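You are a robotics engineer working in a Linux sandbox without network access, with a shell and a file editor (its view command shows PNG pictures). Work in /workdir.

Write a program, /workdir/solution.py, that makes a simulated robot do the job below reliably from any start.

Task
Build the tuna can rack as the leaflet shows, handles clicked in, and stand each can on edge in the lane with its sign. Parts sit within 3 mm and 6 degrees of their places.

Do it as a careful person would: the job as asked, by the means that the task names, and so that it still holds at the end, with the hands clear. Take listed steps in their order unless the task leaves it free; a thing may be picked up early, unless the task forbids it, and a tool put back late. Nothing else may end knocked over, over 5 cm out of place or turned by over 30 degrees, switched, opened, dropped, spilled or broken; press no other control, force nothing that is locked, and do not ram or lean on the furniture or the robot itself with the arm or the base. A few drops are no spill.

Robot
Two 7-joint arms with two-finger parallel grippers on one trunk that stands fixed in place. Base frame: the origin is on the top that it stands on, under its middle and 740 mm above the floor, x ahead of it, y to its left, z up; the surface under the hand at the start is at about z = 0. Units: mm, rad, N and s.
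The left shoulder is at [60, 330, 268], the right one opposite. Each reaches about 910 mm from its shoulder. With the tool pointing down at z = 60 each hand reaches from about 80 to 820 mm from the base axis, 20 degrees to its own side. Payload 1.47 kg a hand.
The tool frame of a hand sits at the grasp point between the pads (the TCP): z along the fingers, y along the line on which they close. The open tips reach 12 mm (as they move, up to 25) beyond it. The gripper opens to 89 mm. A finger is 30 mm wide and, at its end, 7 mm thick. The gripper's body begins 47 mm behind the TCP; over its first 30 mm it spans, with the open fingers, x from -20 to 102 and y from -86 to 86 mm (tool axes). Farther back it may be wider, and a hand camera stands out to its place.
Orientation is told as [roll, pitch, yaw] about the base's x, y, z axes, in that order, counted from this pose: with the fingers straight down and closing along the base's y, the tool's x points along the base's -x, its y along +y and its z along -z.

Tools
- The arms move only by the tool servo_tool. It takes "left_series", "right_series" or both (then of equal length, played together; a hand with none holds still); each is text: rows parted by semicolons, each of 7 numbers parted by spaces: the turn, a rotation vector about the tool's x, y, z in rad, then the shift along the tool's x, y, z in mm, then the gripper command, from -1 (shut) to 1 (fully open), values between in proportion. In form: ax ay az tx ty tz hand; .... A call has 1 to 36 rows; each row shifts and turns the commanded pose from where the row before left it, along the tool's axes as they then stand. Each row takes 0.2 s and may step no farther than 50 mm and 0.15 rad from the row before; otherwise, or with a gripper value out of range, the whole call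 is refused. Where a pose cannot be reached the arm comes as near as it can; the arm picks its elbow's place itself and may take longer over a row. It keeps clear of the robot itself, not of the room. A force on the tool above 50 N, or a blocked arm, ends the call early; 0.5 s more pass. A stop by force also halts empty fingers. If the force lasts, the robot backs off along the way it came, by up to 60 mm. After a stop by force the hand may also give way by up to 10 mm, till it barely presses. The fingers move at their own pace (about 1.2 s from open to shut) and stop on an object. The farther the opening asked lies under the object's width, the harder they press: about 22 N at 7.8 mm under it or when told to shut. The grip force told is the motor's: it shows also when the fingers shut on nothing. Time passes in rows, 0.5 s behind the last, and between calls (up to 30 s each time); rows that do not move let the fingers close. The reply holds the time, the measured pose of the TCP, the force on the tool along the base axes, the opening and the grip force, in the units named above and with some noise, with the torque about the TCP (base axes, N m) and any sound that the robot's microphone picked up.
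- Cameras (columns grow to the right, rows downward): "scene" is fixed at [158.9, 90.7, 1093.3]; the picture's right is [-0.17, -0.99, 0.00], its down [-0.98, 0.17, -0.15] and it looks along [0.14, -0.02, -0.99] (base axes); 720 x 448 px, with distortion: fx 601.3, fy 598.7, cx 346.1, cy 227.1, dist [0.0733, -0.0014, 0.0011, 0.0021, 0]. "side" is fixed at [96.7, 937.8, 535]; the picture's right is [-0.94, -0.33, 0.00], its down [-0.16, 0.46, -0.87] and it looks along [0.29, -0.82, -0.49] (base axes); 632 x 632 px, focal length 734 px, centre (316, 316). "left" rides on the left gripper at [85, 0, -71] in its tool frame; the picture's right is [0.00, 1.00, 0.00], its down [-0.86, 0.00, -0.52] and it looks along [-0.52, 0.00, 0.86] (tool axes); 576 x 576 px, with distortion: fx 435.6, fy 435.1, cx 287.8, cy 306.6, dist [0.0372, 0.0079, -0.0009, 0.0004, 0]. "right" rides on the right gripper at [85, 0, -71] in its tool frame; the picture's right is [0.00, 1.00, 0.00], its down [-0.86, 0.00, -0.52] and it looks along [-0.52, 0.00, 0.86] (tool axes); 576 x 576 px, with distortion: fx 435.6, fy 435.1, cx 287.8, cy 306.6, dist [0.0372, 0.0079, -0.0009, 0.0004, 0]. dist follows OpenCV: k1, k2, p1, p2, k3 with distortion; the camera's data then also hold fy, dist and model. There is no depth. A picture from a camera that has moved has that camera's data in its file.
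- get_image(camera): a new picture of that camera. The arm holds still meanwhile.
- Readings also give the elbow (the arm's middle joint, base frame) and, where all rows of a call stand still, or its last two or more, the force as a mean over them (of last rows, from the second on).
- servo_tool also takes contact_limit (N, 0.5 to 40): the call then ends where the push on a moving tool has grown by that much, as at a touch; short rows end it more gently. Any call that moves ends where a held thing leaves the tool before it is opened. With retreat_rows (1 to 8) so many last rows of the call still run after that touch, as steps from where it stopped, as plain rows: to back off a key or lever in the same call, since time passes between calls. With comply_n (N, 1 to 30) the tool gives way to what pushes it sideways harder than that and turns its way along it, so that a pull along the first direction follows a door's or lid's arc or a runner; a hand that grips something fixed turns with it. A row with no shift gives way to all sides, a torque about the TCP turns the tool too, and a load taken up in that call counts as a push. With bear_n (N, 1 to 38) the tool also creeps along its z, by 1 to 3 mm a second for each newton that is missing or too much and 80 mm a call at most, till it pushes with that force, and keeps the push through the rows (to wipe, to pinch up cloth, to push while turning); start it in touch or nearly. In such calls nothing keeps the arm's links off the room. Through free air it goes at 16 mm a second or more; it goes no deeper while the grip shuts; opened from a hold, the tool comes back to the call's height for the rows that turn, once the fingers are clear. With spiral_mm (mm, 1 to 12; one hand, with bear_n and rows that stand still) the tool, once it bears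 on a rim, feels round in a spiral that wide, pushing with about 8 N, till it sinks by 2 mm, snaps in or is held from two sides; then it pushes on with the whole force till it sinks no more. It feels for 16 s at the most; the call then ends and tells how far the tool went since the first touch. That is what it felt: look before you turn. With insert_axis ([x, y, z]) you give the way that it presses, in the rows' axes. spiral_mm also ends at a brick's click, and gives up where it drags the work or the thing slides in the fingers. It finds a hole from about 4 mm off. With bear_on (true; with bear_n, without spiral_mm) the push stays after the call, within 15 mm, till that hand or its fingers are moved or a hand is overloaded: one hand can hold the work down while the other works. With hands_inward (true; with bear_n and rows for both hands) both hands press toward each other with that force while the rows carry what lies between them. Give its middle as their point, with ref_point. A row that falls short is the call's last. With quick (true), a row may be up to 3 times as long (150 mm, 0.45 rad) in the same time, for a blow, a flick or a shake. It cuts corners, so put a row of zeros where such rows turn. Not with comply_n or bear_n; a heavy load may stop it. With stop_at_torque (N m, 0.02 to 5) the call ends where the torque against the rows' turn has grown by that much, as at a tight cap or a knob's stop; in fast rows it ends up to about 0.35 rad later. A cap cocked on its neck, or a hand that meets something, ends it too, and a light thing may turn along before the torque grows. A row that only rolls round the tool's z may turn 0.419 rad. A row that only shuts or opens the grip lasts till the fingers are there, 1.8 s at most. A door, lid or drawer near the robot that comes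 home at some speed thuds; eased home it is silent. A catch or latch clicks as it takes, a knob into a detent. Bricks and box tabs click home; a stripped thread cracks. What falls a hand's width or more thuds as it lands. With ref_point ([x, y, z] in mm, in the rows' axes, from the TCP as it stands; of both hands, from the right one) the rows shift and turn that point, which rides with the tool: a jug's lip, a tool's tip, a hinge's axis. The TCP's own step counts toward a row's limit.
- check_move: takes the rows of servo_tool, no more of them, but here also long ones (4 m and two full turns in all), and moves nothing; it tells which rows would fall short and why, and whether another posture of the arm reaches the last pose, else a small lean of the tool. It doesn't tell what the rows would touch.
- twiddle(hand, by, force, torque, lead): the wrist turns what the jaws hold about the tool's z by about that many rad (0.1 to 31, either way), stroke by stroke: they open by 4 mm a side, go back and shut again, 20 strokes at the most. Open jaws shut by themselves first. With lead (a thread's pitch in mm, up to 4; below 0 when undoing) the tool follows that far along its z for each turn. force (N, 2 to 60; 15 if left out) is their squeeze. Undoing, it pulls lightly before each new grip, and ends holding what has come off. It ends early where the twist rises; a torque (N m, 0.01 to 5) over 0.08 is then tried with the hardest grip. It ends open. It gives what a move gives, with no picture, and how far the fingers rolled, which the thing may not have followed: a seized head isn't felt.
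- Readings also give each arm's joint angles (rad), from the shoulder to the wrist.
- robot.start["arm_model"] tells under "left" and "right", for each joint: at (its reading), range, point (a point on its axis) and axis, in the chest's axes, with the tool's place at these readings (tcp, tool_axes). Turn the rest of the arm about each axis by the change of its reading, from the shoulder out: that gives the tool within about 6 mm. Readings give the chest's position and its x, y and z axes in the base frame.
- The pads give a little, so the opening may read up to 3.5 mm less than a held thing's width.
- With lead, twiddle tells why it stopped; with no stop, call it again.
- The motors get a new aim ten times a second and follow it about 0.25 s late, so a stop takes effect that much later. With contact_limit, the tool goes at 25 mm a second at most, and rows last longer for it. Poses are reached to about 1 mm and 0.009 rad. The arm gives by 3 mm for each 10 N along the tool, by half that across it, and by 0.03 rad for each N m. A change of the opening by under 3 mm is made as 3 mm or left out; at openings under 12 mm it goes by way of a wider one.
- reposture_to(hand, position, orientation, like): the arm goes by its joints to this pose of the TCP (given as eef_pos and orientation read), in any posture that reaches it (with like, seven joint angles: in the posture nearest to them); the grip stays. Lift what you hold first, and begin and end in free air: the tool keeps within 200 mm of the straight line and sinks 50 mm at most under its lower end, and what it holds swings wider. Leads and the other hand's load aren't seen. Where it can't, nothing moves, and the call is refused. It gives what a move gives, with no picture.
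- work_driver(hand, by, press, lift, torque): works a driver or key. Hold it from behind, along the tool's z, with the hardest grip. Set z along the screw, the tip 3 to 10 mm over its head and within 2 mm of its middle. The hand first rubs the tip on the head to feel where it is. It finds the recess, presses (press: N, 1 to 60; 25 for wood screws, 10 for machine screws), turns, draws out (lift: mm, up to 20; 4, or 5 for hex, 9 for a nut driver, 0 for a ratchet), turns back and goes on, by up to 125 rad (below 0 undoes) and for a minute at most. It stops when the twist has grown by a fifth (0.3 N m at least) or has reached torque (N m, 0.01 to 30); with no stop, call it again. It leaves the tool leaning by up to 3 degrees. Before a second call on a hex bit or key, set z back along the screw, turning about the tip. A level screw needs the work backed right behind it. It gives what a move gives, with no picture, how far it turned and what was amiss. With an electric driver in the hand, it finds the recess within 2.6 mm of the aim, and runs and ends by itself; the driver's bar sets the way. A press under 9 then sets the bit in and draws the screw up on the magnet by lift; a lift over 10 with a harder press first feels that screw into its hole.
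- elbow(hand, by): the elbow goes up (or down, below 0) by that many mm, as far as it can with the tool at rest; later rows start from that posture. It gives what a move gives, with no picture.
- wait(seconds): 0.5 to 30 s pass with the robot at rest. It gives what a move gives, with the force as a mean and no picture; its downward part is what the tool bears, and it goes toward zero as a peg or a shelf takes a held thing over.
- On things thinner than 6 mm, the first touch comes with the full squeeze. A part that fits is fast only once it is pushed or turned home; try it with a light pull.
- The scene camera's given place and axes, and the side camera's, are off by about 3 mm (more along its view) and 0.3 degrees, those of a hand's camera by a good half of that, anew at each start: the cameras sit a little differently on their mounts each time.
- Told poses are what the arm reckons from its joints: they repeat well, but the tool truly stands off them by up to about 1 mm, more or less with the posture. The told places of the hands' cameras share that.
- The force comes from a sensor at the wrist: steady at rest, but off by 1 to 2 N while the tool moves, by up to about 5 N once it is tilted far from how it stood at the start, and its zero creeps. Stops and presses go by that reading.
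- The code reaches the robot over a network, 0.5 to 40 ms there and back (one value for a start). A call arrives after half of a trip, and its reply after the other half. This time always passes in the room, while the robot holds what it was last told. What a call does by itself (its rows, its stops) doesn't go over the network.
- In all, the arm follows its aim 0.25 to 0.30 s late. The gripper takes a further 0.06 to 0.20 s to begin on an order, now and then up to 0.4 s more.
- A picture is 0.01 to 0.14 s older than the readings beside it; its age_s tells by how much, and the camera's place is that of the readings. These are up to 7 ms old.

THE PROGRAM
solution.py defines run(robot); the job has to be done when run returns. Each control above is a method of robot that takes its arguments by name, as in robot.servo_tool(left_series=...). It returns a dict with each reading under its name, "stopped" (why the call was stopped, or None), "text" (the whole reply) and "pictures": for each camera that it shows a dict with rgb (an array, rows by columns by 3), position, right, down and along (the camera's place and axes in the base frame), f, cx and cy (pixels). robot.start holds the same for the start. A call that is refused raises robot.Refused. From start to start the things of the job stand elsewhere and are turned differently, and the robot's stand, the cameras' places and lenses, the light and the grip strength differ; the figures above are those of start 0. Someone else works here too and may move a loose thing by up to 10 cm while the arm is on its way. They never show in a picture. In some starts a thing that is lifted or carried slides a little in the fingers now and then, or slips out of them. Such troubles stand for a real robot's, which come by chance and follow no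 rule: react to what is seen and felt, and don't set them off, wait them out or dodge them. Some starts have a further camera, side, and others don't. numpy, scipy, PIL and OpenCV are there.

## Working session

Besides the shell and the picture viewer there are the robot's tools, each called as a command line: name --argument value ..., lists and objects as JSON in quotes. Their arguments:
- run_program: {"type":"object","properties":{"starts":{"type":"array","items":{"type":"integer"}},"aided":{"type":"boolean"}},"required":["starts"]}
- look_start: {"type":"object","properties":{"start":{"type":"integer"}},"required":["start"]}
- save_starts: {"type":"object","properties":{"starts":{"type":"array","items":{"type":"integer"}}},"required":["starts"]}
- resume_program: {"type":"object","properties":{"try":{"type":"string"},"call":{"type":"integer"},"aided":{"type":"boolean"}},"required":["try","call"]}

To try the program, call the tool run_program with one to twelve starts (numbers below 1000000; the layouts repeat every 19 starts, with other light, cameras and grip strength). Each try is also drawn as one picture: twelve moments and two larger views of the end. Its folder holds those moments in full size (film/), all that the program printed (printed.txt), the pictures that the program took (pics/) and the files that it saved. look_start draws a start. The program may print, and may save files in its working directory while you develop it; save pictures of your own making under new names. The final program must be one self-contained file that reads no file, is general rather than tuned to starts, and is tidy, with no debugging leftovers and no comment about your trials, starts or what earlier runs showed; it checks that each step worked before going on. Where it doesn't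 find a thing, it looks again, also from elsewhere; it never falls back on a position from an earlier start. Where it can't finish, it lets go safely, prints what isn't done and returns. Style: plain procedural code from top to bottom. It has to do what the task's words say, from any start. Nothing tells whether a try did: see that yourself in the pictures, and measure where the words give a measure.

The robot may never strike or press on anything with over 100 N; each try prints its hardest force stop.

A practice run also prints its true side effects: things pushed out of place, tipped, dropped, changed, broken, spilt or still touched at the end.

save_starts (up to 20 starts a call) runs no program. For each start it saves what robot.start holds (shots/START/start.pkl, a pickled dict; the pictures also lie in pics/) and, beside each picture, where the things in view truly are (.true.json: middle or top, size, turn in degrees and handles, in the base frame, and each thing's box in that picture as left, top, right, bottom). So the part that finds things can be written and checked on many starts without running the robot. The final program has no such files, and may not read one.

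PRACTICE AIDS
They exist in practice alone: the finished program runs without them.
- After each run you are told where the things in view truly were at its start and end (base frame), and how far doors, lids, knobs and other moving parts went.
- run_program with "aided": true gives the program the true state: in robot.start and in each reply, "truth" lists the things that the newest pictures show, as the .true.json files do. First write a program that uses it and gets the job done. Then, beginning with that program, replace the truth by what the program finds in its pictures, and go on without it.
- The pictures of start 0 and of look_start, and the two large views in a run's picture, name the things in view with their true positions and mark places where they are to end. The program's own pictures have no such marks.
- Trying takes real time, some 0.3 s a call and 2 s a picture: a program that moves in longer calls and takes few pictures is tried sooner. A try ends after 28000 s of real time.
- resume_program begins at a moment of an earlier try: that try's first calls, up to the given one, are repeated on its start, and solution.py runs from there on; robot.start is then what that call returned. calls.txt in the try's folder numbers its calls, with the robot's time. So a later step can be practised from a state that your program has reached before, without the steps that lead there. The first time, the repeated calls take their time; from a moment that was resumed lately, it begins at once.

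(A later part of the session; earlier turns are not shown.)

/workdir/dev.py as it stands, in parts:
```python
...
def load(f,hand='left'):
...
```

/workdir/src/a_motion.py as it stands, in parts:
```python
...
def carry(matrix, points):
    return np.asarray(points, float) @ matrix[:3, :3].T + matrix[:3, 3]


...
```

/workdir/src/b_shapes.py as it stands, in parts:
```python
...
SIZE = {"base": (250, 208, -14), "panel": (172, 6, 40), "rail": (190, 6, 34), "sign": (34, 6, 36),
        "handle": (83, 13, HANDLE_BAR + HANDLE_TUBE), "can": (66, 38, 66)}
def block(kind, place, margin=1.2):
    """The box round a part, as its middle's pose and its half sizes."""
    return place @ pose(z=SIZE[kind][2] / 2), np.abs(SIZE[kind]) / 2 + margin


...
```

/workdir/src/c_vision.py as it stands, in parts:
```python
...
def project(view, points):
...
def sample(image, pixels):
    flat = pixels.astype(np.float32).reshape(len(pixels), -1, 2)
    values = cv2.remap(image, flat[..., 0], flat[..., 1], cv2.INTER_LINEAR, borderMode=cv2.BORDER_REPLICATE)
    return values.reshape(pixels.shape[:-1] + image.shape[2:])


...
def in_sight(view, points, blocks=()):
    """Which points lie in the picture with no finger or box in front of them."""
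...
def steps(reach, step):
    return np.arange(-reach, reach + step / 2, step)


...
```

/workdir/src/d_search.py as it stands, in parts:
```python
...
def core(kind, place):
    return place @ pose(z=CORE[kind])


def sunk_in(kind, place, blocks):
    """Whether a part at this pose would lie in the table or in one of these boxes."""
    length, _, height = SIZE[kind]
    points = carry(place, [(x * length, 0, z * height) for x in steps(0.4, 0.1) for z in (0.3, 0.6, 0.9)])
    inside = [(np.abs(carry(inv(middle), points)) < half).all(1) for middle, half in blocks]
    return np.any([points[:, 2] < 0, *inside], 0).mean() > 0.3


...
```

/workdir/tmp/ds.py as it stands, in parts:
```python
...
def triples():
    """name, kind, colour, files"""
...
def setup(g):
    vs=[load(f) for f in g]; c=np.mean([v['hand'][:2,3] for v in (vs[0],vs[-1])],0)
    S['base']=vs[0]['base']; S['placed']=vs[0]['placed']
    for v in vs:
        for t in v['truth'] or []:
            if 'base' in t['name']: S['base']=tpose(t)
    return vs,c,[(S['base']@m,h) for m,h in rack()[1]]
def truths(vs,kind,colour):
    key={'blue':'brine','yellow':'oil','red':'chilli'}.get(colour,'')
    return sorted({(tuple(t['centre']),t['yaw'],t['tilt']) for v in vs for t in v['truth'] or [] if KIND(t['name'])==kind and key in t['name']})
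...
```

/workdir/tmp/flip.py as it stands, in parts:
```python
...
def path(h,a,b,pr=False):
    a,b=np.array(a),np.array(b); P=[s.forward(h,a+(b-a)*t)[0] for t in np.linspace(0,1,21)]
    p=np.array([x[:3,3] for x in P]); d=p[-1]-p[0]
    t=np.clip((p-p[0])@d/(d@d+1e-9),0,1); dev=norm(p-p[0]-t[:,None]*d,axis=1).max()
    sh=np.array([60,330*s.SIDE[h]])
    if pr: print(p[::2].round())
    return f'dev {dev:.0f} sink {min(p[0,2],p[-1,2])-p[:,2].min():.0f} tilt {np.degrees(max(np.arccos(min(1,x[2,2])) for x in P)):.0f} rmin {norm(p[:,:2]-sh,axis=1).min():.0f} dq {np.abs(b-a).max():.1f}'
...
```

```bash
cd /workdir; cat /tmp/bash_jobs.1000/03d6feef1510/stdout /tmp/bash_jobs.1000/03d6feef1510/stderr; ls tmp/ds; cat dev.py; cat tmp/fv.py; cat tmp/drops.py; grep -h STOP runs/024*/log.txt | cut -c1-260 | head -30
```

```text
021_20panel.pkl
021_20rail.pkl
021_38panel.pkl
021_38rail.pkl
021_40panel.pkl
021_40rail.pkl
021_41panel.pkl
021_41rail.pkl
021_44panel.pkl
021_44rail.pkl
021_47panel.pkl
021_47rail.pkl
021_50panel.pkl
021_50rail.pkl
021_53panel.pkl
021_53rail.pkl
import sys,pickle,glob,time,os
import cv2,numpy as np
_src=''.join(open(f).read() for f in sorted(glob.glob('/workdir/src/[a-e]_*.py')))
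exec(compile(_src,'core','exec'))
np.set_printoptions(suppress=True,linewidth=200,precision=3)
S['mount']={'left':np.eye(4),'right':np.eye(4)}
def load(f,hand='left'):
    p=pickle.load(open(f+'.pkl','rb'))
    if isinstance(p,tuple):
        p=p[0]; c=pose(*p['position']); c[:3,:3]=np.array([p['right'],p['down'],p['along']]).T
        m=pose(85,0,-71); m[:3,:3]=np.array([[0,1,0],[-.8572,0,-.515],[-.515,0,.8572]]).T
        p['hand']=c@inv(m)@TOOL; p['width']=89
    else: p['rgb']=cv2.imread(f+'.png')[...,::-1].copy()
    v=make_view(hand,p,p['hand'],p['width'])
    if 'camera' in p: v['camera']=p['camera']; v['blocks']=p['blocks']
    return v
def draw(v,thing,place,sc=2,im=None,col=None):
    if im is None: im=cv2.resize(v['rgb'],None,fx=sc,fy=sc,interpolation=cv2.INTER_CUBIC)
    pts,px,ac,tr=find_edges(v,thing,place,2.5)
    uv=project(v,carry(place,pts)); r=np.abs(dot(uv-px,ac))
    for u,e,t in zip((uv+.5)*sc-.5,r,tr):
        c=col or ((0,255,0) if e<.9 and t>.4 else (255,0,0) if t>.4 else (0,128,255))
        cv2.circle(im,(int(round(u[0])),int(round(u[1]))),1 if sc>1 else 0,c,-1)
    return im
def crop(v,im,place,size,sc=2,z=25):
    u=(project(v,carry(place,[0,0,z]))*sc).astype(int); h=size//2
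    u=np.clip(u,h,im.shape[0]-h); return im[u[1]-h:u[1]+h,u[0]-h:u[0]+h]
def sheet(ims,cols,f='/workdir/tmp/m.png',rot=True):
    H=max(i.shape[0] for i in ims);W=max(i.shape[1] for i in ims)
    ims=[np.pad(i[::-1,::-1] if rot else i,((0,H-i.shape[0]),(0,W-i.shape[1]),(0,0))) for i in ims]
    while len(ims)%cols: ims.append(ims[0]*0)
    cv2.imwrite(f,np.vstack([np.hstack(ims[i:i+cols]) for i in range(0,len(ims),cols)])[...,::-1])
KIND=lambda n:'base' if 'base' in n else 'panel' if 'panel' in n else 'rail' if 'rail' in n else 'sign' if 'sign' in n else 'can' if 'tuna can' in n else None
def tpose(t): return pose(*t['centre'][:2],14 if 'base' in t['name'] else 10,yaw=np.radians(t['yaw']))
import sys,re; sys.path.insert(0,'/workdir')
from dev import *
# show middle survey view for each fallen search: run[:i,j]
ims=[]
for a in sys.argv[1:]:
    run,sel=a.split(':'); L=open(f'/workdir/runs/{run}/log.txt').read().split('\n'); groups=[]; looks=[]
    for i,l in enumerate(L):
        if l.startswith('  look'):
            looks.append(l.split()[1]); m=pickle.load(open(f'/workdir/runs/{run}/{looks[-1]}.pkl','rb'))
            hs=[pickle.load(open(f'/workdir/runs/{run}/{k}.pkl','rb'))['hand'][2,3] for k in looks[-3:]]
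            if len(hs)==3 and all(abs(h-280)<3 for h in hs):
                F=[]
                for k in L[i+1:i+5]:
                    q=re.match(r'  fallen (\w+) \[(.*?)\]',k)
                    if q: n=np.array(q[2].replace('|','').split(),float); F.append((q[1],pose(*n[:3],*n[3:]/1000)))
                groups.append((looks[-2],F)); looks=[]
    for j in map(int,sel.split(',')):
        name,F=groups[j]; v=load(f'/workdir/runs/{run}/{name}'); im=v['rgb'].copy()
        for kind,p in F: draw(v,alone(kind),p,1,im)
        im=im[::-1,::-1][110:510,88:488].copy(); cv2.putText(im,f'{run[-2:]}:{j} {name}',(5,15),0,.5,(255,0,0),2); ims.append(im)
sheet(ims,4,rot=False)
import sys; sys.path.insert(0,'/workdir')
from dev import *
def cases(pat='/workdir/runs/021_start*'):
    for d in sorted(glob.glob(pat)):
        fs=[f[:-4] for f in sorted(glob.glob(d+'/v*.pkl'))]
        for kind in ('panel','rail','handle','sign','can'):
            g=[f for f in fs if pickle.load(open(f+'.pkl','rb'))['tag']=='drop '+kind]
            if g: yield d[-2:],kind,g
if __name__=='__main__':
    ims=[]
    for s,kind,g in cases():
        v=load(g[1]); tr={ (t['name'],tuple(t['centre']),t['yaw'],t['tilt']) for f in g for t in pickle.load(open(f+'.pkl','rb'))['truth'] if KIND(t['name'])==kind and t['tilt']>2 and (kind!='can' or 'chilli' in t['name'])}
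        if kind!='can' and tr: print(s,kind,tr)
        if kind in('panel','rail','handle'):
            im=v['rgb'][::-1,::-1][130:500,60:516].copy(); cv2.putText(im,s+kind,(5,20),0,.7,(255,0,0),2); ims.append(cv2.resize(im,None,fx=.6,fy=.6,interpolation=cv2.INTER_AREA))
    sheet(ims,6,rot=False)
   t637.8 r [444.0 -664.2 157.8 | -23 82 1155] off [0.0 -0.0 -0.0 | -0 0 0] F -0.3 0.1 -0.3 T 0.01 -0.08 0.04 w 16.7 0.0  STOP stopped in row 3 (right hand): the force on the tool passed its limit at 50 N (the readings are from after the stop); the commanded p
   t1408.1 l [541.6 327.1 158.0 | 16 -2 -1564] off [0.5 1.4 0.0 | 16 -2 3] F -3.0 0.5 0.3 T -0.01 -0.15 0.0 w 89.2 0.0  STOP stopped in row 3 (left hand): the force on the tool passed its limit at 50 N (the readings are from after the stop); the commanded pose
   t1411.2 l [542.6 327.7 151.5 | 61 -2 -1571] off [-0.0 -0.0 0.0 | -0 0 0] F -2.6 -0.4 0.6 T 0.01 -0.13 -0.03 w 55.2 0.1  STOP stopped in row 1 (left hand): the force on the tool passed its limit at 50 N (the readings are from after the stop); the commanded p
   t1295.5 r [283.1 -464.9 123.9 | -689 59 1199] off [-0.0 0.0 0.0 | 0 0 0] F 1.0 0.4 1.5 T 0.01 0.26 -0.06 w 44.5 0.1 {'contact_limit': 4} STOP stopped in row 6 (right hand): the arm was blocked (arm near the robot's body); the commanded pose is now the measu
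   t1063.1 r [269.4 -625.0 117.9 | -401 107 3094] off [-0.9 -0.0 -0.8 | -38 13 16] F 0.4 -0.8 1.8 T 0.0 0.08 0.05 w 45.2 0.1 {'contact_limit': 5} STOP stopped in row 5 (right hand): the arm was blocked (hand on something outside); the commanded pose is now the
   t1064.7 r [272.2 -623.1 118.5 | -410 117 3102] off [-0.0 -0.0 -0.0 | 0 0 0] F 0.2 -0.7 1.9 T -0.02 0.06 0.04 w 45.2 0.2 {'contact_limit': 10} STOP stopped in row 1 (right hand): the arm was blocked (hand on something outside); the commanded pose is now the 
   t2013.6 r [323.5 -38.8 75.0 | -2 -2 -2374] off [-0.7 0.1 0.0 | -2 -2 -3] F 1.4 -0.5 0.1 T 0.05 0.23 0.03 w 0.0 22.1  STOP stopped in row 1 (right hand): the force on the tool passed its limit at 50 N (the readings are from after the stop); the commanded pos
   t1221.6 r [392.4 -596.0 130.5 | -199 -529 1599] off [-0.0 -0.2 0.2 | -12 -40 4] F -1.2 0.5 1.2 T -0.17 -0.14 -0.04 w 45.2 0.0 {'contact_limit': 5} STOP stopped in row 6 (right hand): the arm was blocked (hand on something outside); the commanded pose is now
   t1224.0 r [394.0 -580.9 132.7 | -208 -543 1609] off [-0.0 -0.0 -0.0 | 0 0 -0] F -1.4 0.7 1.2 T -0.18 -0.16 -0.06 w 45.2 0.0 {'contact_limit': 10} STOP stopped in row 2 (right hand): the arm was blocked (hand on something outside); the commanded pose is now 
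```

```bash
cd /workdir; for f in $(grep -l "passed its limit" runs/024*/log.txt); do echo == $f; grep -n -B7 -A2 "passed its limit" $f | cut -c1-190; done; python3 - <<'E'
import sys; sys.path.insert(0,'tmp')
import ds
T=list(ds.triples()); P=[t for t in T if t[2] is None]; C=[t for t in T if t[2] and t[0].startswith('021')]+[t for t in T if t[2] and not t[0].startswith('021')][::7]
print(len(P),len(C)); print([t[0] for t in P]); print([(t[0],t[1]) for t in C])
E
```

```text
== runs/024_start57/log.txt
536-   t631.5 r [471.9 -290.1 101.3 | -35 -18 3086] off [-0.1 -0.1 0.0 | -2 -2 3] F -0.2 -0.4 0.5 T 0.03 0.01 0.02 w 16.7 0.0 {'contact_limit': 4} TOUCH 
537-   t632.3 r [471.8 -290.2 101.4 | -37 -16 3086] off [-0.0 -0.0 0.1 | -4 0 3] F -0.1 -0.3 0.2 T 0.03 -0.02 0.02 w 16.7 0.0   
538-   t633.8 r [472.0 -291.2 124.3 | -37 -16 3086] off [0.1 0.2 0.3 | -4 0 3] F -0.2 -0.2 -0.6 T 0.01 -0.03 0.01 w 16.7 0.0 {'contact_limit': 10}  
539-  grabbed False
540- GRAB
541-   t634.8 r [471.7 -291.3 169.9 | -3 -2 3084] off [0.4 0.3 -0.1 | -3 -2 1] F 0.2 -0.5 -0.5 T 0.05 0.02 0.01 w 16.7 0.0   
542-   t636.8 r rp [433.5 -672.4 170.0 | 0 0 1142] [-0.695, 0.18, -0.002, 2.004, -0.047, 0.96, 1.297]  w 16.7 
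543:   t637.8 r [444.0 -664.2 157.8 | -23 82 1155] off [0.0 -0.0 -0.0 | -0 0 0] F -0.3 0.1 -0.3 T 0.01 -0.08 0.04 w 16.7 0.0  STOP stopped in row 3 (right hand): the force on the tool passed
544-   t638.7 r rp [433.5 -672.4 150.0 | 0 0 1142] [-0.679, 0.182, -0.019, 2.047, -0.068, 0.881, 1.328]  w 16.7 {'stops so far': '1, the hardest at 50 N'}
545-   t639.9 r [440.9 -665.1 147.1 | -28 75 1143] off [9.7 -3.7 7.1 | -28 75 1] F 2.0 17.5 10.3 T -2.68 0.52 -0.36 w 16.7 0.0   {'stops so far': '1, the hardest at 50 N'}
== runs/024_start59/log.txt
1094-  found can blue
1095-  fallen sign [542.5 316.9 42.3 | 1606 119 -3133] core [542.4 334.9  41.7]
1096-     true [207.0, -256.0, 28.0] -94.0 0
1097-     true [215.0, -285.0, 28.0] -90.0 0
1098-     true [215.0, -115.0, 28.0] -90.0 0
1099- GRAB
1100-   t1407.2 l rp [540.2 327.6 170.0 | 0 0 -1567] [0.077, 0.099, -0.072, 2.098, 0.009, 0.946, 1.576]  w 88.8 
1101:   t1408.1 l [541.6 327.1 158.0 | 16 -2 -1564] off [0.5 1.4 0.0 | 16 -2 3] F -3.0 0.5 0.3 T -0.01 -0.15 0.0 w 89.2 0.0  STOP stopped in row 3 (left hand): the force on the tool passed i
1102-   t1409.0 l rp [540.2 327.6 150.0 | 0 0 -1567] [0.075, 0.108, -0.072, 2.136, 0.014, 0.873, 1.569]  w 89.6 {'stops so far': '1, the hardest at 50 N'}
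1103-   t1410.1 l [543.8 327.2 154.4 | 63 -3 -1567] off [0.4 3.6 14.4 | 63 -3 -0] F -13.0 0.2 20.9 T -0.18 -1.61 0.02 w 89.2 0.0   {'stops so far': '1, the hardest at 50 N'}
1104:   t1411.2 l [542.6 327.7 151.5 | 61 -2 -1571] off [-0.0 -0.0 0.0 | -0 0 0] F -2.6 -0.4 0.6 T 0.01 -0.13 -0.03 w 55.2 0.1  STOP stopped in row 1 (left hand): the force on the tool passe
1105-   t1412.4 l [530.5 331.0 141.2 | 112 -35 -1566] off [-0.6 -0.0 1.0 | -7 0 1] F -0.6 0.1 -0.2 T -0.02 -0.09 -0.02 w 44.8 0.1 {'contact_limit': 5}  {'stops so far': '2, the hardest at 50
1106-   t1414.0 l [532.7 329.0 126.7 | 112 -35 -1566] off [0.9 0.4 -0.0 | -7 0 1] F -2.0 -0.4 -0.4 T 0.05 -0.07 -0.01 w 44.8 0.0 {'contact_limit': 4} TOUCH {'stops so far': '2, the hardest a
--
1129-  base [269.8 64.9 15.1 | 1 -5 1562] moved [-1.2 1.0 1.1 | 1 -5 -8] share 0.17 truth-est 22.9 22.0 -1.3 yaw 3.5 tilt 0
1130-  base [251.2 32.9 15.0 | -12 -2 -1518] moved [1.2 0.4 1.0 | -12 -2 18] share 0.43 truth-est -55.2 -0.2 -0.9 yaw -0.0 tilt 0
1131-  base [268.9 125.1 12.7 | 7 -9 1568] moved [2.9 1.9 -1.3 | 7 -9 -2] share 0.15 truth-est -37.2 20.8 1.5 yaw 3.1 tilt 0
1132-   t1436.2 l [201.9 51.1 299.7 | 0 -2 663] off [0.3 -0.4 -0.3 | -0 -2 0] F -0.2 0.1 -0.1 T -0.01 -0.03 -0.02 w 88.3 0.1   {'stops so far': '2, the hardest at 50 N'}
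1133-   t1438.8 l rp [540.6 246.9 280.0 | 0 0 1544] [0.246, 0.033, -0.075, 1.852, 0.0, 1.258, -1.422]  w 88.3 {'stops so far': '2, the hardest at 50 N'}
1134-   t1440.7 l [540.3 247.2 279.8 | 2 -4 1548] off [0.3 0.3 -0.2 | 2 -4 4] F -0.6 0.0 -0.1 T 0.0 -0.09 -0.03 w 88.3 0.0   {'stops so far': '2, the hardest at 50 N'}
1135-  look v102 left pick sign
1136:   t1443.1 l rp [612.5 315.0 280.0 | 0 0 3114] [0.087, 0.134, 0.009, 1.768, -0.075, 1.134, -0.091] FAILED stopped (left hand): the force on the tool passed its limit at 66 N (the readin
1137:   t1444.0 l rp [612.5 315.0 150.0 | 0 0 3114] [0.091, 0.141, 0.017, 1.778, -0.042, 1.115, -0.073] FAILED stopped (left hand): the force on the tool passed its limit at 50 N (the readin
1138-   t1444.8 l [600.5 279.3 268.3 | -44 96 2941] off [0.5 -0.0 -0.4 | 1 -7 -0] F -3.1 0.3 -1.1 T -0.02 -0.23 -0.01 w 88.3 0.1   {'stops so far': '4, the hardest at 66 N'}
1139-   t1446.8 l rp [358.4 314.1 340.0 | 0 0 1859] [0.068, -0.614, -0.012, 2.267, -0.005, 1.487, -1.227]  w 88.3 {'stops so far': '4, the hardest at 66 N'}
== runs/024_start62/log.txt
1630-  look v143 right pick can
1631-   t2200.6 r rp [400.1 -210.7 280.0 | 0 0 -1429] [0.347, -0.403, -0.005, 2.286, -0.003, 1.253, -1.368]  w 88.5 {'stops so far': 1}
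1632-   t2201.7 r [400.1 -210.2 280.5 | 5 0 -1433] off [-0.5 0.1 0.5 | 5 0 -4] F -0.7 0.2 -0.1 T -0.03 -0.12 0.02 w 88.5 0.1   {'stops so far': 1}
1633-  look v144 right pick can
1634-  fallen can [617.5 -259.6 -1.9 | -164 1 -2003] core [ 624.2 -262.7   42.5]
1635-  fallen can [419.0 -486.7 8.2 | -134 -1 2610] core [ 416.  -492.    52.8]
1636- GRAB
1637:   t2213.5 r rp [627.6 -264.3 170.0 | 0 0 -2003] [0.115, 0.358, 0.01, 1.719, -0.007, 1.075, -1.03] FAILED stopped (right hand): the force on the tool passed its limit at 50 N (the readi
1638:   t2214.5 r rp [627.6 -264.3 150.0 | 0 0 -2003] [0.126, 0.337, 0.007, 1.785, -0.017, 0.967, -0.993] FAILED stopped (right hand): the force on the tool passed its limit at 50 N (the rea
1639:   t2216.6 r rp [627.6 -264.3 170.0 | 0 0 1138] [0.216, 0.262, -0.005, 1.943, -0.112, 0.81, -0.141] FAILED stopped (right hand): the force on the tool passed its limit at 60 N (the read
1640:   t2218.6 r rp [627.6 -264.3 150.0 | 0 0 1138] [0.223, 0.271, -0.005, 1.943, -0.131, 0.798, 0.693] FAILED stopped (right hand): the force on the tool passed its limit at 50 N (the read
1641-  grabbed False
1642- GRAB
--
1671-  base [249.5 134.4 13.5 | 7 -2 -1545] moved [-4.1 -0.5 -0.5 | 7 -2 -9] share 0.25 truth-est 33.4 -0.4 0.5 yaw -0.5 tilt 0
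1672-  base [249.9 120.6 13.8 | 7 -2 -1546] moved [1.7 -0.3 -0.2 | 7 -2 -10] share 0.27 truth-est 19.5 -0.5 0.2 yaw -0.4 tilt 0
1673-  base [251.4 66.8 13.9 | 8 3 -1546] moved [1.5 -0.8 -0.1 | 8 3 -10] share 0.26 truth-est -34.2 -0.6 0.0 yaw -0.4 tilt 0
1674-  base [251.8 45.3 14.1 | 7 2 -1546] moved [-1.1 -0.3 0.1 | 7 2 -10] share 0.42 truth-est -55.7 -0.5 -0.2 yaw -0.4 tilt 0
1675-  base [250.8 79.2 13.2 | 4 3 -1546] moved [-3.0 -1.3 -0.8 | 4 3 -10] share 0.28 truth-est -21.8 -0.3 0.7 yaw -0.4 tilt 0
1676-  base [272.9 130.8 12.3 | -2 -1 1597] moved [0.5 1.2 -1.7 | -2 -1 -9] share 0.19 truth-est -29.2 23.7 1.7 yaw -0.5 tilt 0
1677-   t2269.0 r [305.0 76.5 300.0 | 3 4 2724] off [0.2 -0.4 0.0 | 3 4 -1] F -0.3 0.0 0.2 T 0.0 -0.06 0.03 w 88.9 0.0   {'stops so far': '5, the hardest at 60 N'}
1678:   t2270.7 r rp [626.3 -329.1 280.0 | 0 0 1696] [0.075, 0.274, 0.026, 1.536, 0.003, 1.33, 1.436] FAILED stopped (right hand): the force on the tool passed its limit at 50 N (the reading
1679:   t2271.6 r rp [626.3 -329.1 150.0 | 0 0 1696] [0.072, 0.25, 0.019, 1.613, 0.003, 1.239, 1.436] FAILED stopped (right hand): the force on the tool passed its limit at 50 N (the reading
1680-   t2272.4 r [616.9 -275.2 276.5 | -35 -4 1801] off [3.8 -0.9 5.8 | 5 -2 7] F -1.2 0.2 -0.5 T -0.04 -0.09 0.03 w 88.9 0.0   {'stops so far': '7, the hardest at 60 N'}
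1681-   t2273.9 r rp [424.1 -379.0 340.0 | 0 0 1713] [-0.126, -0.38, -0.005, 2.094, -0.003, 1.424, 1.304]  w 88.9 {'stops so far': '7, the hardest at 60 N'}
== runs/024_start63/log.txt
650-  base [314.1 104.4 14.1 | 1 2 3065] moved [-0.4 5.7 0.1 | 1 2 -7] share 0.55 truth-est 1.3 24.5 -0.1 yaw 0.4 tilt 0
651-  base [326.8 79.1 14.0 | 5 0 -78] moved [-3.7 4.8 0.0 | 5 0 -8] share 0.25 truth-est -15.8 -0.4 -0.0 yaw 0.4 tilt 0
652-  base [366.3 70.7 13.2 | 10 3 -79] moved [0.1 0.6 -0.8 | 10 3 -9] share 0.31 truth-est -55.8 4.9 0.6 yaw 0.5 tilt 0
653-  base [256.2 79.4 13.1 | 4 7 -77] moved [-0.0 1.3 -0.9 | 4 7 -7] share 0.29 truth-est 54.6 4.8 1.3 yaw 0.4 tilt 0
654-  base [271.9 78.1 12.7 | 10 -2 -75] moved [-0.2 -0.0 -1.3 | 10 -2 -5] share 0.22 truth-est 38.8 4.8 1.1 yaw 0.3 tilt 0
655-  base [316.5 134.1 14.2 | 1 -3 -77] moved [0.3 0.1 0.2 | 1 -3 -7] share 0.31 truth-est -1.3 -54.4 -0.1 yaw 0.4 tilt 0
656-   t742.6 r [363.3 48.6 300.3 | -3 -2 2589] off [-0.1 0.0 0.3 | -3 -2 -1] F 0.3 -0.3 0.6 T 0.03 0.04 0.0 w 88.3 0.0   
657:   t744.8 r rp [351.7 -721.3 280.0 | 0 0 784] [-0.387, 0.033, -0.386, 1.845, 0.017, 1.267, 1.426] FAILED stopped (right hand): the force on the tool passed its limit at 50 N (the reading
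658:   t745.8 r rp [351.7 -721.3 150.0 | 0 0 784] [-0.375, 0.019, -0.38, 1.93, -0.082, 1.147, 1.534] FAILED stopped (right hand): the force on the tool passed its limit at 50 N (the readings
659:   t748.0 r rp [351.7 -721.3 280.0 | 0 0 784] [0.267, -0.169, -0.85, 2.182, 0.981, 0.103, 0.803] FAILED stopped (right hand): the force on the tool passed its limit at 66 N (the readings
660:   t749.5 r rp [351.7 -721.3 150.0 | 0 0 784] [0.639, -0.326, -1.059, 2.084, 1.283, -0.293, 0.574] FAILED stopped (right hand): the force on the tool passed its limit at 58 N (the readin
661-   t750.2 r [509.3 -727.3 437.5 | -1206 -450 817] off [1.0 2.1 -0.8 | 10 -13 14] F -2.2 1.5 -0.5 T -0.14 -0.24 0.17 w 88.8 0.1   {'stops so far': '4, the hardest at 66 N'}
662-   t752.9 r rp [373.4 -290.1 340.0 | 0 0 2020] [0.143, -0.557, -0.012, 2.231, -0.005, 1.464, 1.253]  w 88.3 {'stops so far': '4, the hardest at 66 N'}
--
1575- SHOVE (0, 35)
1576-   t2003.7 r [316.8 -32.5 169.7 | -2 2 -2367] off [-0.6 -0.1 -0.3 | -2 2 4] F 1.0 -0.3 -0.2 T 0.03 0.16 0.02 w 48.9 0.1   {'hardest press of base, trunk or arm so far': '49 N', 'stops s
1577-   t2004.5 r rp [322.9 -39.2 170.0 | 0 0 -2371] [0.803, -0.185, 0.031, 2.417, 0.01, 0.908, 0.052]  w 48.9 {'hardest press of base, trunk or arm so far': '49 N', 'stops so far': '6, the 
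1578-   t2005.7 r [322.7 -39.2 140.1 | -2 2 -2367] off [0.2 -0.2 0.1 | -2 2 4] F 1.1 -0.3 0.1 T 0.02 0.17 0.03 w 48.9 0.1   {'hardest press of base, trunk or arm so far': '49 N', 'stops so f
1579-   t2007.2 r [322.7 -39.2 140.1 | -2 2 -2374] off [0.2 -0.2 0.1 | -2 2 -3] F 1.1 -0.2 0.1 T 0.0 0.18 0.03 w 0.0 21.8   {'hardest press of base, trunk or arm so far': '49 N', 'stops so f
1580-   t2010.6 r [323.2 -38.9 85.4 | -2 0 -2374] off [-0.4 -0.1 -0.3 | -2 0 -3] F 1.1 -0.6 0.0 T 0.08 0.18 0.04 w 0.0 21.6 {'contact_limit': 4}  {'hardest press of base, trunk or arm so far
1581-   t2012.6 r [323.4 -38.1 75.3 | -2 2 -2374] off [-1.1 -0.5 0.0 | -2 2 -3] F 0.4 0.5 0.7 T 0.05 0.18 0.05 w 0.0 22.4 {'contact_limit': 3} TOUCH {'hardest press of base, trunk or arm so 
1582:   t2013.6 r [323.5 -38.8 75.0 | -2 -2 -2374] off [-0.7 0.1 0.0 | -2 -2 -3] F 1.4 -0.5 0.1 T 0.05 0.23 0.03 w 0.0 22.1  STOP stopped in row 1 (right hand): the force on the tool passed 
1583-   t2017.7 r [299.6 -13.6 75.2 | -2 2 -2374] off [-1.1 0.4 0.2 | -2 2 -3] F 1.1 -0.5 -0.4 T 0.07 0.17 0.03 w 0.0 22.0 {'contact_limit': 15}  {'hardest press of base, trunk or arm so far
1584-   t2018.9 r [299.2 -14.1 170.9 | -2 3 -2374] off [-0.4 0.4 0.9 | -2 3 -3] F 0.3 -0.5 -0.3 T 0.03 0.06 0.04 w 0.0 22.1   {'hardest press of base, trunk or arm so far': '49 N', 'stops so
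== runs/024_start68/log.txt
2546-  base [285.7 46.8 14.0 | 10 2 -1582] moved [-1.1 -0.4 0.0 | 10 2 -11] share 0.42 truth-est -55.2 0.6 -0.2 yaw 0.7 tilt 0
2547-  base [309.6 121.4 11.8 | -2 2 1560] moved [-0.3 0.4 -2.2 | -2 2 -10] share 0.22 truth-est -19.6 22.5 2.2 yaw 0.6 tilt 0
2548-  base [286.9 139.1 13.7 | -2 -6 -1577] moved [-1.4 0.8 -0.3 | -2 -6 -7] share 0.29 truth-est 37.1 0.4 0.1 yaw 0.4 tilt 0
2549-   t3613.0 r [339.1 74.0 299.8 | -3 -2 2658] off [0.2 -0.1 -0.2 | -3 -2 -1] F 0.2 -1.2 0.3 T 0.18 0.03 0.02 w 88.9 0.2   {'hardest press of base, trunk or arm so far': '61 N', 'stops so
2550-   t3615.8 r rp [248.1 -654.6 280.0 | 0 0 713] [-1.063, -0.347, 0.012, 2.239, 0.007, 1.25, 1.374]  w 88.9 {'hardest press of base, trunk or arm so far': '61 N', 'stops so far': 2}
2551-   t3617.0 r [247.9 -654.6 279.9 | 0 -1 716] off [-0.1 0.1 -0.1 | 0 -1 3] F 0.4 -1.1 0.1 T 0.17 0.06 0.02 w 88.9 0.0   {'hardest press of base, trunk or arm so far': '61 N', 'stops so f
2552-  look v223 right pick can
2553:   t3618.7 r rp [346.8 -661.8 280.0 | 0 0 2284] [-0.932, -0.302, -0.021, 2.204, -0.014, 1.197, 0.801] FAILED stopped (right hand): the force on the tool passed its limit at 50 N (the re
2554:   t3619.8 r rp [346.8 -661.8 150.0 | 0 0 2284] [-0.915, -0.286, -0.023, 2.22, -0.021, 1.161, 0.735] FAILED stopped (right hand): the force on the tool passed its limit at 50 N (the rea
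2555-   t3624.9 r rp [346.8 -661.8 280.0 | 0 0 2284] [1.569, -0.67, -1.89, 1.408, 2.508, -1.504, -2.634]  w 88.9 {'hardest press of base, trunk or arm so far': '61 N', 'stops so far': '4, th
2556-   t3626.1 r [347.0 -661.6 280.1 | 2 0 2282] off [0.0 -0.3 0.1 | 2 0 -2] F 0.1 -1.0 0.6 T 0.15 0.02 0.02 w 88.9 0.1   {'hardest press of base, trunk or arm so far': '61 N', 'stops so fa
90 53
['021_20panel', '021_20rail', '021_38panel', '021_38rail', '021_40panel', '021_40rail', '021_41panel', '021_41rail', '021_44panel', '021_44rail', '021_47panel', '021_47rail', '021_50panel', '021_50rail', '021_53panel', '021_53rail', '023_38:0', '023_38:1', '023_38:2', '023_38:3', '023_38:4', '023_40:0', '023_40:1', '023_40:2', '023_40:3', '023_40:4', '023_40:5', '023_40:6', '023_40:7', '023_40:8', '023_40:9', '023_40:10', '023_40:11', '023_40:12', '023_40:13', '023_40:14', '023_40:15', '023_40:16', '023_40:17', '023_46:0', '023_46:1', '023_46:2', '023_46:3', '023_46:4', '023_46:5', '023_46:6', '023_46:7', '023_46:8', '023_46:9', '023_46:10', '023_46:11', '023_46:12', '023_46:13', '023_46:14', '023_46:15', '023_46:16', '023_46:17', '023_46:18', '023_46:19', '023_48:0', '023_48:1', '023_48:2', '023_48:3', '023_48:4', '024_57:0', '024_62:0', '024_64:0', '024_64:1', '024_64:2', '024_64:3', '024_64:4', '024_64:5', '024_64:6', '024_64:7', '024_64:8', '024_64:9', '024_64:10', '024_64:11', '024_64:12', '024_64:13', '024_64:14', '024_64:15', '024_64:16', '024_64:17', '024_64:18', '024_64:19', '024_64:20', '024_64:21', '024_64:22', '024_68:0']
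[('021_20handle', 'handle'), ('021_20sign', 'sign'), ('021_20can', 'can'), ('021_38handle', 'handle'), ('021_38sign', 'sign'), ('021_38can', 'can'), ('021_40handle', 'handle'), ('021_40sign', 'sign'), ('021_40can', 'can'), ('021_41handle', 'handle'), ('021_41sign', 'sign'), ('021_41can', 'can'), ('021_44handle', 'handle'), ('021_44sign', 'sign'), ('021_44can', 'can'), ('021_47handle', 'handle'), ('021_47sign', 'sign'), ('021_47can', 'can'), ('021_50handle', 'handle'), ('021_50sign', 'sign'), ('021_50can', 'can'), ('021_53handle', 'handle'), ('021_53sign', 'sign'), ('021_53can', 'can'), ('024_57:1', 'sign'), ('024_59:3', 'sign'), ('024_59:10', 'sign'), ('024_59:17', 'sign'), ('024_60:6', 'sign'), ('024_62:3', 'sign'), ('024_62:10', 'sign'), ('024_62:17', 'can'), ('024_62:24', 'can'), ('024_63:4', 'sign'), ('024_63:11', 'sign'), ('024_63:18', 'can'), ('024_63:25', 'can'), ('024_63:32', 'can'), ('024_63:39', 'can'), ('024_65:5', 'sign'), ('024_65:12', 'sign'), ('024_66:3', 'sign'), ('024_66:10', 'sign'), ('024_66:17', 'sign'), ('024_66:24', 'sign'), ('024_66:31', 'can'), ('024_66:38', 'can'), ('024_68:1', 'sign'), ('024_68:8', 'sign'), ('024_68:15', 'sign'), ('024_68:22', 'can'), ('024_68:29', 'can'), ('024_68:36', 'can')]
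```

```bash
cd /workdir; ls shots | tr '\n' ' '; python3 - <<'E'
import json,glob,collections,numpy as np,cv2,os
R=collections.defaultdict(list)
ims=[]
for s in range(19):
    fs=glob.glob(f'shots/{s}/pics/*.true.json')
    seen={}
    for f in fs:
        j=json.load(open(f))
        L=j if isinstance(j,list) else j.get('things',j)
        for t in L: seen[(t['name'],tuple(t.get('centre',t.get('top',[0,0,0]))))]=t
    for (n,c),t in seen.items(): R[n].append((*c,*t.get('size',[0,0,0])))
    f=glob.glob(f'shots/{s}/pics/*scene.png')
    if f: ims.append(cv2.resize(cv2.imread(f[0]),None,fx=.55,fy=.55,interpolation=cv2.INTER_AREA))
for n,v in R.items():
    v=np.array(v,float); print(n,len(v),v.min(0).round(),v.max(0).round())
while len(ims)%4: ims.append(ims[0]*0)
cv2.imwrite('tmp/m.png',np.vstack([np.hstack(ims[i:i+4]) for i in range(0,len(ims),4)]))
E
```

```text
0 1 10 11 12 13 14 15 16 17 18 2 3 4 5 6 7 8 9 can rack base 19 [243.  46.   7. 250. 208.  14.] [366. 156.   7. 250. 208.  14.]
lane panel 76 [343. 322.  30. 172.   6.  40.] [422. 560.  30. 172.   6.  40.]
cross rail 38 [178. 373.  27. 190.   6.  34.] [295. 480.  27. 190.   6.  34.]
brine sign 19 [ 211. -250.   28.   34.    6.   36.] [ 265. -135.   28.   34.    6.   36.]
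brine tuna can 38 [ 311. -339.   43.   66.   66.   38.] [459. -55.  43.  66.  66.  38.]
oil sign 19 [ 210. -335.   28.   34.    6.   36.] [ 269. -219.   28.   34.    6.   36.]
oil tuna can 38 [ 312. -250.   43.   66.   66.   38.] [456. -55.  43.  66.  66.  38.]
chilli sign 19 [ 210. -165.   28.   34.    6.   36.] [265. -50.  28.  34.   6.  36.]
chilli tuna can 38 [ 311. -335.   43.   66.   66.   38.] [ 456. -140.   43.   66.   66.   38.]
```

View /workdir/tmp/m.png

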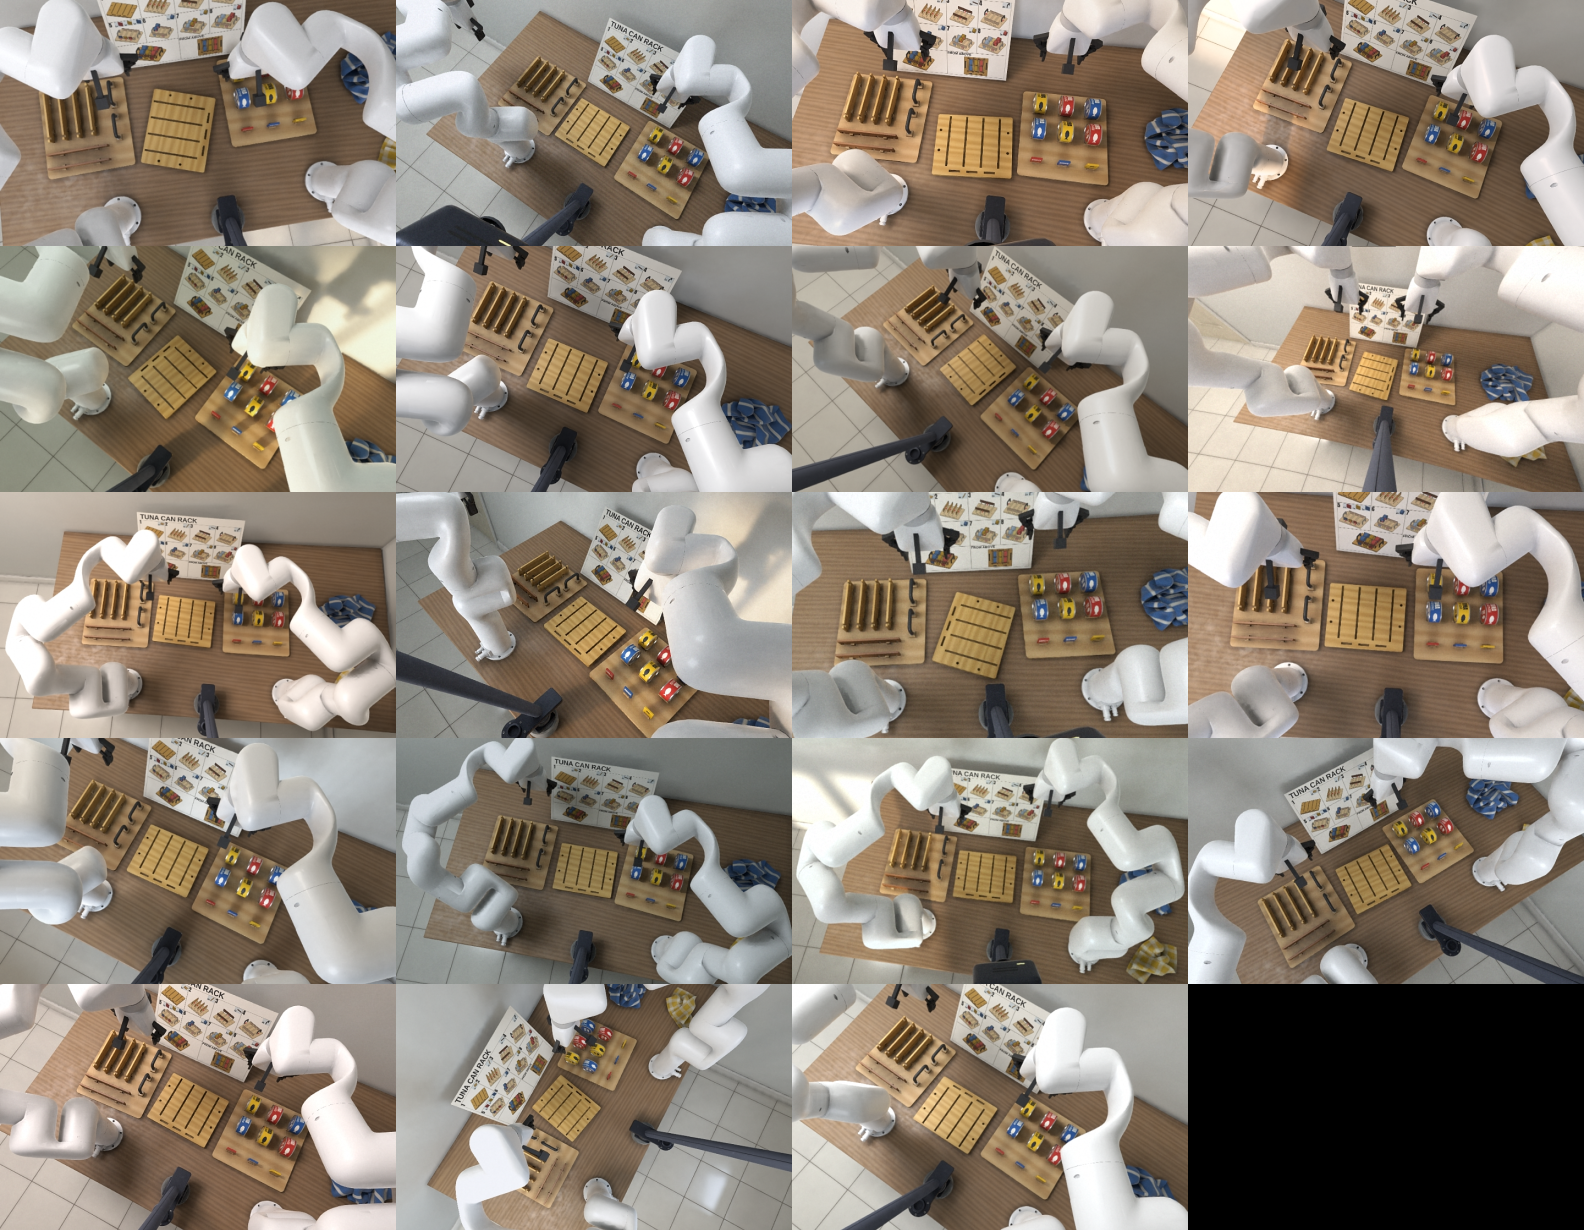

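```bash
cd /workdir; grep -h FAILED runs/0[12]*/log.txt | sed -E 's/.*FAILED//' | cut -c1-90 | sed -E 's/[0-9.]+/N/g' | sort | uniq -c; grep FAILED runs/0[12]*/log.txt | grep -v "passed its limit" | cut -c1-170 | tail -20
cat > tmp/an.py <<'E'
import sys; sys.path.insert(0,'/workdir'); sys.path.insert(0,'/workdir/tmp')
from ds import *
def face(views,kind,place):
    length,width,height=SIZE[kind]
    out=[]
    pts=np.array([(x,0,z) for x in steps(0.36*length,3) for z in np.arange({'rail':18}.get(kind,5),height-4,2.5)])
    for v in views:
        eye=carry(inv(place),v['camera'][:3,3]); p=pts+[0,3*np.sign(eye[1]),0]
        if abs(eye[1])/norm(eye)<0.25: continue
        w=carry(place,p); ok=in_sight(v,w,v.get('rack',[]))
        if ok.sum()<20: continue
        px=project(v,w[ok]); rgb=sample(v['image'],px); g=norm(sample(v['grain'],px),axis=1)
        out.append((g.mean(),np.median(np.abs(rgb[:,1]/np.median(rgb[:,1])-1)),rgb[:,1].std()/rgb[:,1].mean(),*(np.median(rgb,0)/np.median(rgb,0)[0])[1:]))
    return np.mean(out,0) if out else np.full(5,np.nan)
if __name__=='__main__':
  for f in sorted(glob.glob('/workdir/tmp/ds/'+sys.argv[1]+'.pkl')):
    name,kind,colour,g,C=pickle.load(open(f,'rb'))
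    if colour: continue
    vs,c,blocks=setup(g); T=truths(vs,kind,colour); found=[]
    print(name,kind,[(t[2]) for t in T])
    for place,share in sorted(C,key=lambda s:-s[1]):
        if share>0.38 and not sunk_in(kind,place,blocks+[block(kind,o,12) for o in found]):
            found.append(place); k=core(kind,place)[:3,3]; d=[norm(k-t[0]) for t in T]; i=int(np.argmin(d)) if T else None
            print('   ','%.2f'%share,k.round(),'tilt %3.0f'%np.degrees(np.arccos(place[2,2])),'TRUE %d'%T[i][2] if T and d[i]<9 else 'd%.0f'%(d[i] if T else -1),face(vs,kind,place).round(2))
E
python3 tmp/an.py '021_[24]0*'
```

```text
     35  None w N 
      2  stopped (left hand): the force on the tool passed its limit at N N (the readings are fro
     12  stopped (right hand): the force on the tool passed its limit at N N (the readings are fr
runs/010_start23/log.txt:   t253.9 l rp [180.2 154.3 200.0 | 0 0 -1701] [0.995, -0.555, -0.188, 2.475, 0.635, -0.606, -0.335] FAILED None w 12.0 
runs/010_start26/log.txt:   t173.7 l rp [494.2 182.5 396.6 | 410 -1183 -979] [0.82, -1.019, -0.656, 2.738, 2.581, -1.353, 2.19] FAILED None w 5.9 
runs/010_start26/log.txt:   t173.7 l rp [488.4 176.6 395.1 | 1215 132 -2182] [0.82, -1.019, -0.656, 2.738, 2.581, -1.353, 2.19] FAILED None w 5.9 
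runs/010_start26/log.txt:   t173.7 l rp [231.9 86.2 792.2 | 2837 452 -1555] [0.82, -1.019, -0.656, 2.738, 2.581, -1.353, 2.19] FAILED None w 5.9 
runs/010_start26/log.txt:   t173.7 l rp [230.6 79.6 794.2 | -2658 247 179] [0.82, -1.019, -0.656, 2.738, 2.581, -1.353, 2.19] FAILED None w 5.9 
runs/013_start20/log.txt:   t397.9 r rp [215.7 -284.9 170.0 | 0 0 1572] [-0.908, -0.749, 0.841, 2.569, -2.628, -1.124, -1.984] FAILED None w 14.0 
runs/013_start20/log.txt:   t400.9 r rp [215.7 -284.9 170.0 | 0 0 -1570] [-0.864, -0.723, 0.792, 2.601, -2.649, -1.103, -1.236] FAILED None w 14.0 
runs/021_start53/log.txt:   t78.6 l rp [167.4 417.6 200.0 | 0 0 10] [0.555, -0.965, -0.588, 2.717, 2.489, -1.173, 0.436] FAILED None w 88.8 
runs/023_start40/log.txt:   t1074.9 l rp [162.4 392.8 170.0 | 0 0 1611] [0.688, -0.894, -0.654, 2.793, 2.632, -1.25, 2.046] FAILED None w 45.2 
runs/023_start40/log.txt:   t1076.5 l rp [162.4 392.8 150.0 | 0 0 1611] [0.672, -0.908, -0.641, 2.82, 2.625, -1.222, 2.054] FAILED None w 45.2 
runs/023_start48/log.txt:   t622.0 l rp [180.8 381.9 200.0 | 0 0 -13] [0.838, -1.025, -0.567, 2.723, 2.361, -1.115, 0.794] FAILED None w 88.9 
runs/023_start48/log.txt:   t624.1 l rp [180.8 381.9 150.0 | 0 0 -13] [0.787, -0.937, -0.6, 2.793, 2.498, -1.107, 0.663] FAILED None w 88.9 
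runs/024_start60/log.txt:   t264.8 l rp [227.2 373.0 200.0 | 0 0 29] [0.97, -0.784, -0.667, 2.625, 2.494, -1.101, 0.761] FAILED None w 88.5 
runs/024_start67/log.txt:   t236.3 l rp [180.0 382.3 200.0 | 0 0 -14] [0.937, -0.986, -0.539, 2.751, 2.398, -1.117, 0.565] FAILED None w 88.3 
runs/024_start67/log.txt:   t238.4 l rp [180.0 382.3 150.0 | 0 0 -14] [0.808, -0.902, -0.588, 2.806, 2.532, -1.1, 0.531] FAILED None w 88.3 
runs/024_start67/log.txt:   t706.1 r rp [215.0 -334.9 200.0 | 0 0 1574] [1.223, -0.887, -0.661, 2.681, 2.59, -1.239, -0.646] FAILED None w 88.8 
runs/024_start67/log.txt:   t736.9 r rp [215.1 -334.9 200.0 | 0 0 1571] [1.222, -0.887, -0.653, 2.683, 2.59, -1.237, -0.635] FAILED None w 88.8 
runs/024_start67/log.txt:   t780.1 r rp [214.9 -334.8 200.0 | 0 0 1557] [1.201, -0.88, -0.63, 2.677, 2.484, -1.134, -0.648] FAILED None w 88.8 
runs/024_start68/log.txt:   t216.6 l rp [171.3 414.2 200.0 | 0 0 15] [0.654, -0.937, -0.586, 2.714, 2.494, -1.194, 0.447] FAILED None w 88.9 
runs/024_start68/log.txt:   t295.1 l rp [171.3 414.3 200.0 | 0 0 15] [0.583, -0.951, -0.588, 2.712, 2.492, -1.168, 0.468] FAILED None w 88.9 
021_20panel panel [0, 0, 0, 0]
    0.61 [365. 420.  30.] tilt   0 TRUE 0 [0.21 0.06 0.14 0.67 0.31]
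    0.55 [366. 443.  46.] tilt  92 d27 [0.17 0.06 0.13 0.7  0.37]
    0.54 [331. 271.  30.] tilt   1 TRUE 0 [0.36 0.09 0.13 0.71 0.35]
    0.48 [366. 463.  27.] tilt  88 TRUE 0 [0.19 0.07 0.31 0.65 0.28]
021_20rail rail [90, 0]
    0.69 [211. 305.  22.] tilt  91 TRUE 90 [0.08 0.04 0.05 0.68 0.45]
    0.59 [240. 430.  27.] tilt   0 TRUE 0 [0.18 0.03 0.04 0.62 0.34]
    0.52 [340. 271.  33.] tilt 177 d134 [0.36 0.06 0.1  0.72 0.39]
    0.52 [356. 419.  33.] tilt 176 d117 [0.3  0.08 0.13 0.67 0.3 ]
021_40panel panel [0, 93, 0, 0]
    0.68 [365. 464.  30.] tilt 180 TRUE 0 [0.39 0.15 0.24 0.64 0.25]
    0.61 [365. 509.  29.] tilt 180 TRUE 0 [0.19 0.08 0.15 0.61 0.22]
    0.60 [365. 374.  30.] tilt   0 TRUE 0 [0.32 0.08 0.14 0.67 0.28]
    0.50 [364. 436.  24.] tilt  86 TRUE 93 [0.25 0.04 0.09 0.79 0.47]
021_40rail rail [0, 0]
    0.73 [238. 127.  31.] tilt   0 TRUE 0 [0.09 0.03 0.04 0.59 0.25]
    0.42 [328. 245.  24.] tilt  37 d148 [0.09 0.04 0.06 0.8  0.59]
```

```bash
cd /workdir; cat tmp/slips.py; grep -H "^lost\|^ slide" runs/0{18,19,20,22,24}*/printed.txt | cut -c1-120; ls runs | cut -c1-3 | uniq -c | tr '\n' ' '
```

```text
import sys,re
for d in sys.argv[1:]:
    L=open(d+'/log.txt').read().split('\n'); load=False; out=[]; n=None; t0=0
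    for i,l in enumerate(L):
        if l.startswith('PICK'): n=l[5:]; load=False
        m=re.match(r'   t([\d.]+) .* w ([\d.]+) ([\d.]+)?',l)
        if m:
            t,w,f=float(m[1]),float(m[2]),float(m[3]) if m[3] else None
            if not load and f and f>15 and w>3: load=True; w0=w; t0=t; f0=f
            elif load and w>w0+2.2: load=False
            elif load and (abs(w-w0)>0.35 or (f is not None and f<f0-5)): out.append(f'{n} +{t-t0:.1f}s w{w} f{f}')
        m=re.match(r'  slide (\S+)',l)
        if m and abs(float(m[1]))>1.6: out.append(f'{n} slide {m[1]}')
        m=re.match(r'  held (\w+).*truth-est \S+ \S+ (\S+) yaw \S+ tilt (\S+)',l)
        if m and (abs(float(m[2]))>1.6 or m[1]!='can' and int(m[3])>1): out.append(f'{n} heldz {m[2]} tilt {m[3]}')
        if l.startswith('LOST'): out.append(f'{n} LOST')
    print(d[5:],'; '.join(out[:9]))
runs/019_start43/printed.txt:lost put panel t 42.0 [370.0 375.3 109.7 | -2 2 -3141] call 28
runs/019_start46/printed.txt:lost put panel t 133.3 [413.5 197.2 170.2 | -5 -1 3079] call 93
runs/019_start48/printed.txt:lost put rail t 204.1 [200.5 387.9 199.6 | 2 4 -1585] call 136
runs/019_start49/printed.txt:lost put rail t 212.1 [479.5 239.8 370.1 | -1065 -738 761] call 148
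runs/024_start57/printed.txt:lost 2 pick panel t 148.9 [418. 511.  74.] call 96
runs/024_start57/printed.txt: slide 4 3.2
runs/024_start58/printed.txt: slide 8 7.8
runs/024_start59/printed.txt:lost 8 pick sign t 1634.6 [ 286. -110.  340.] call 890
runs/024_start60/printed.txt:lost 8 put sign t 1396.5 [185. 113.  75.] call 861
runs/024_start61/printed.txt: slide 8 8.8
runs/024_start62/printed.txt:lost 5 pick rail t 278.4 [240. 423.  68.] call 186
runs/024_start62/printed.txt: slide 5 4.3
runs/024_start62/printed.txt:lost 8 pick sign t 788.7 [ 220. -201.   91.] call 489
runs/024_start62/printed.txt:lost 12 pick can t 2485.0 [ 287. -110.  340.] call 1347
runs/024_start63/printed.txt: slide 1 4.6
runs/024_start63/printed.txt: slide 1 4.9
runs/024_start63/printed.txt: slide 3 6.3
runs/024_start63/printed.txt:lost 8 put sign t 1462.2 [376. 198. 105.] call 809
runs/024_start63/printed.txt: slide 10 2.5
runs/024_start63/printed.txt:lost 12 pick can t 3886.8 [ 286. -110.  340.] call 2058
runs/024_start64/printed.txt: slide 1 5.4
runs/024_start64/printed.txt: slide 2 4.5
runs/024_start64/printed.txt:lost 3 put panel t 239.8 [338. 504. 170.] call 167
runs/024_start64/printed.txt:lost 3 pick panel t 634.9 [484.  56. 208.] call 335
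runs/024_start64/printed.txt:lost 3 pick panel t 1488.8 [199. 455.  72.] call 698
runs/024_start64/printed.txt:lost 3 pick panel t 2498.0 [302. 506. 340.] call 1054
runs/024_start65/printed.txt:lost 8 pick sign t 1409.4 [ 287. -110.  340.] call 735
runs/024_start66/printed.txt: slide 3 2.0
runs/024_start66/printed.txt: slide 3 5.6
runs/024_start66/printed.txt: slide 8 4.7
runs/024_start66/printed.txt:lost 10 put sign t 1285.7 [242.  96.  86.] call 770
runs/024_start66/printed.txt:lost 12 pick can t 3306.1 [ 287. -110.  340.] call 1754
runs/024_start68/printed.txt:lost 12 pick can t 3656.8 [ 286. -110.  340.] call 1857
      1 002       1 003       1 004       1 005       1 006       1 007       3 008       1 009       4 010       1 011       1 012       4 013       1 014       1 015       1 016       1 017       6 018      12 019       1 020       8 021       1 022       4 023      12 024 
```

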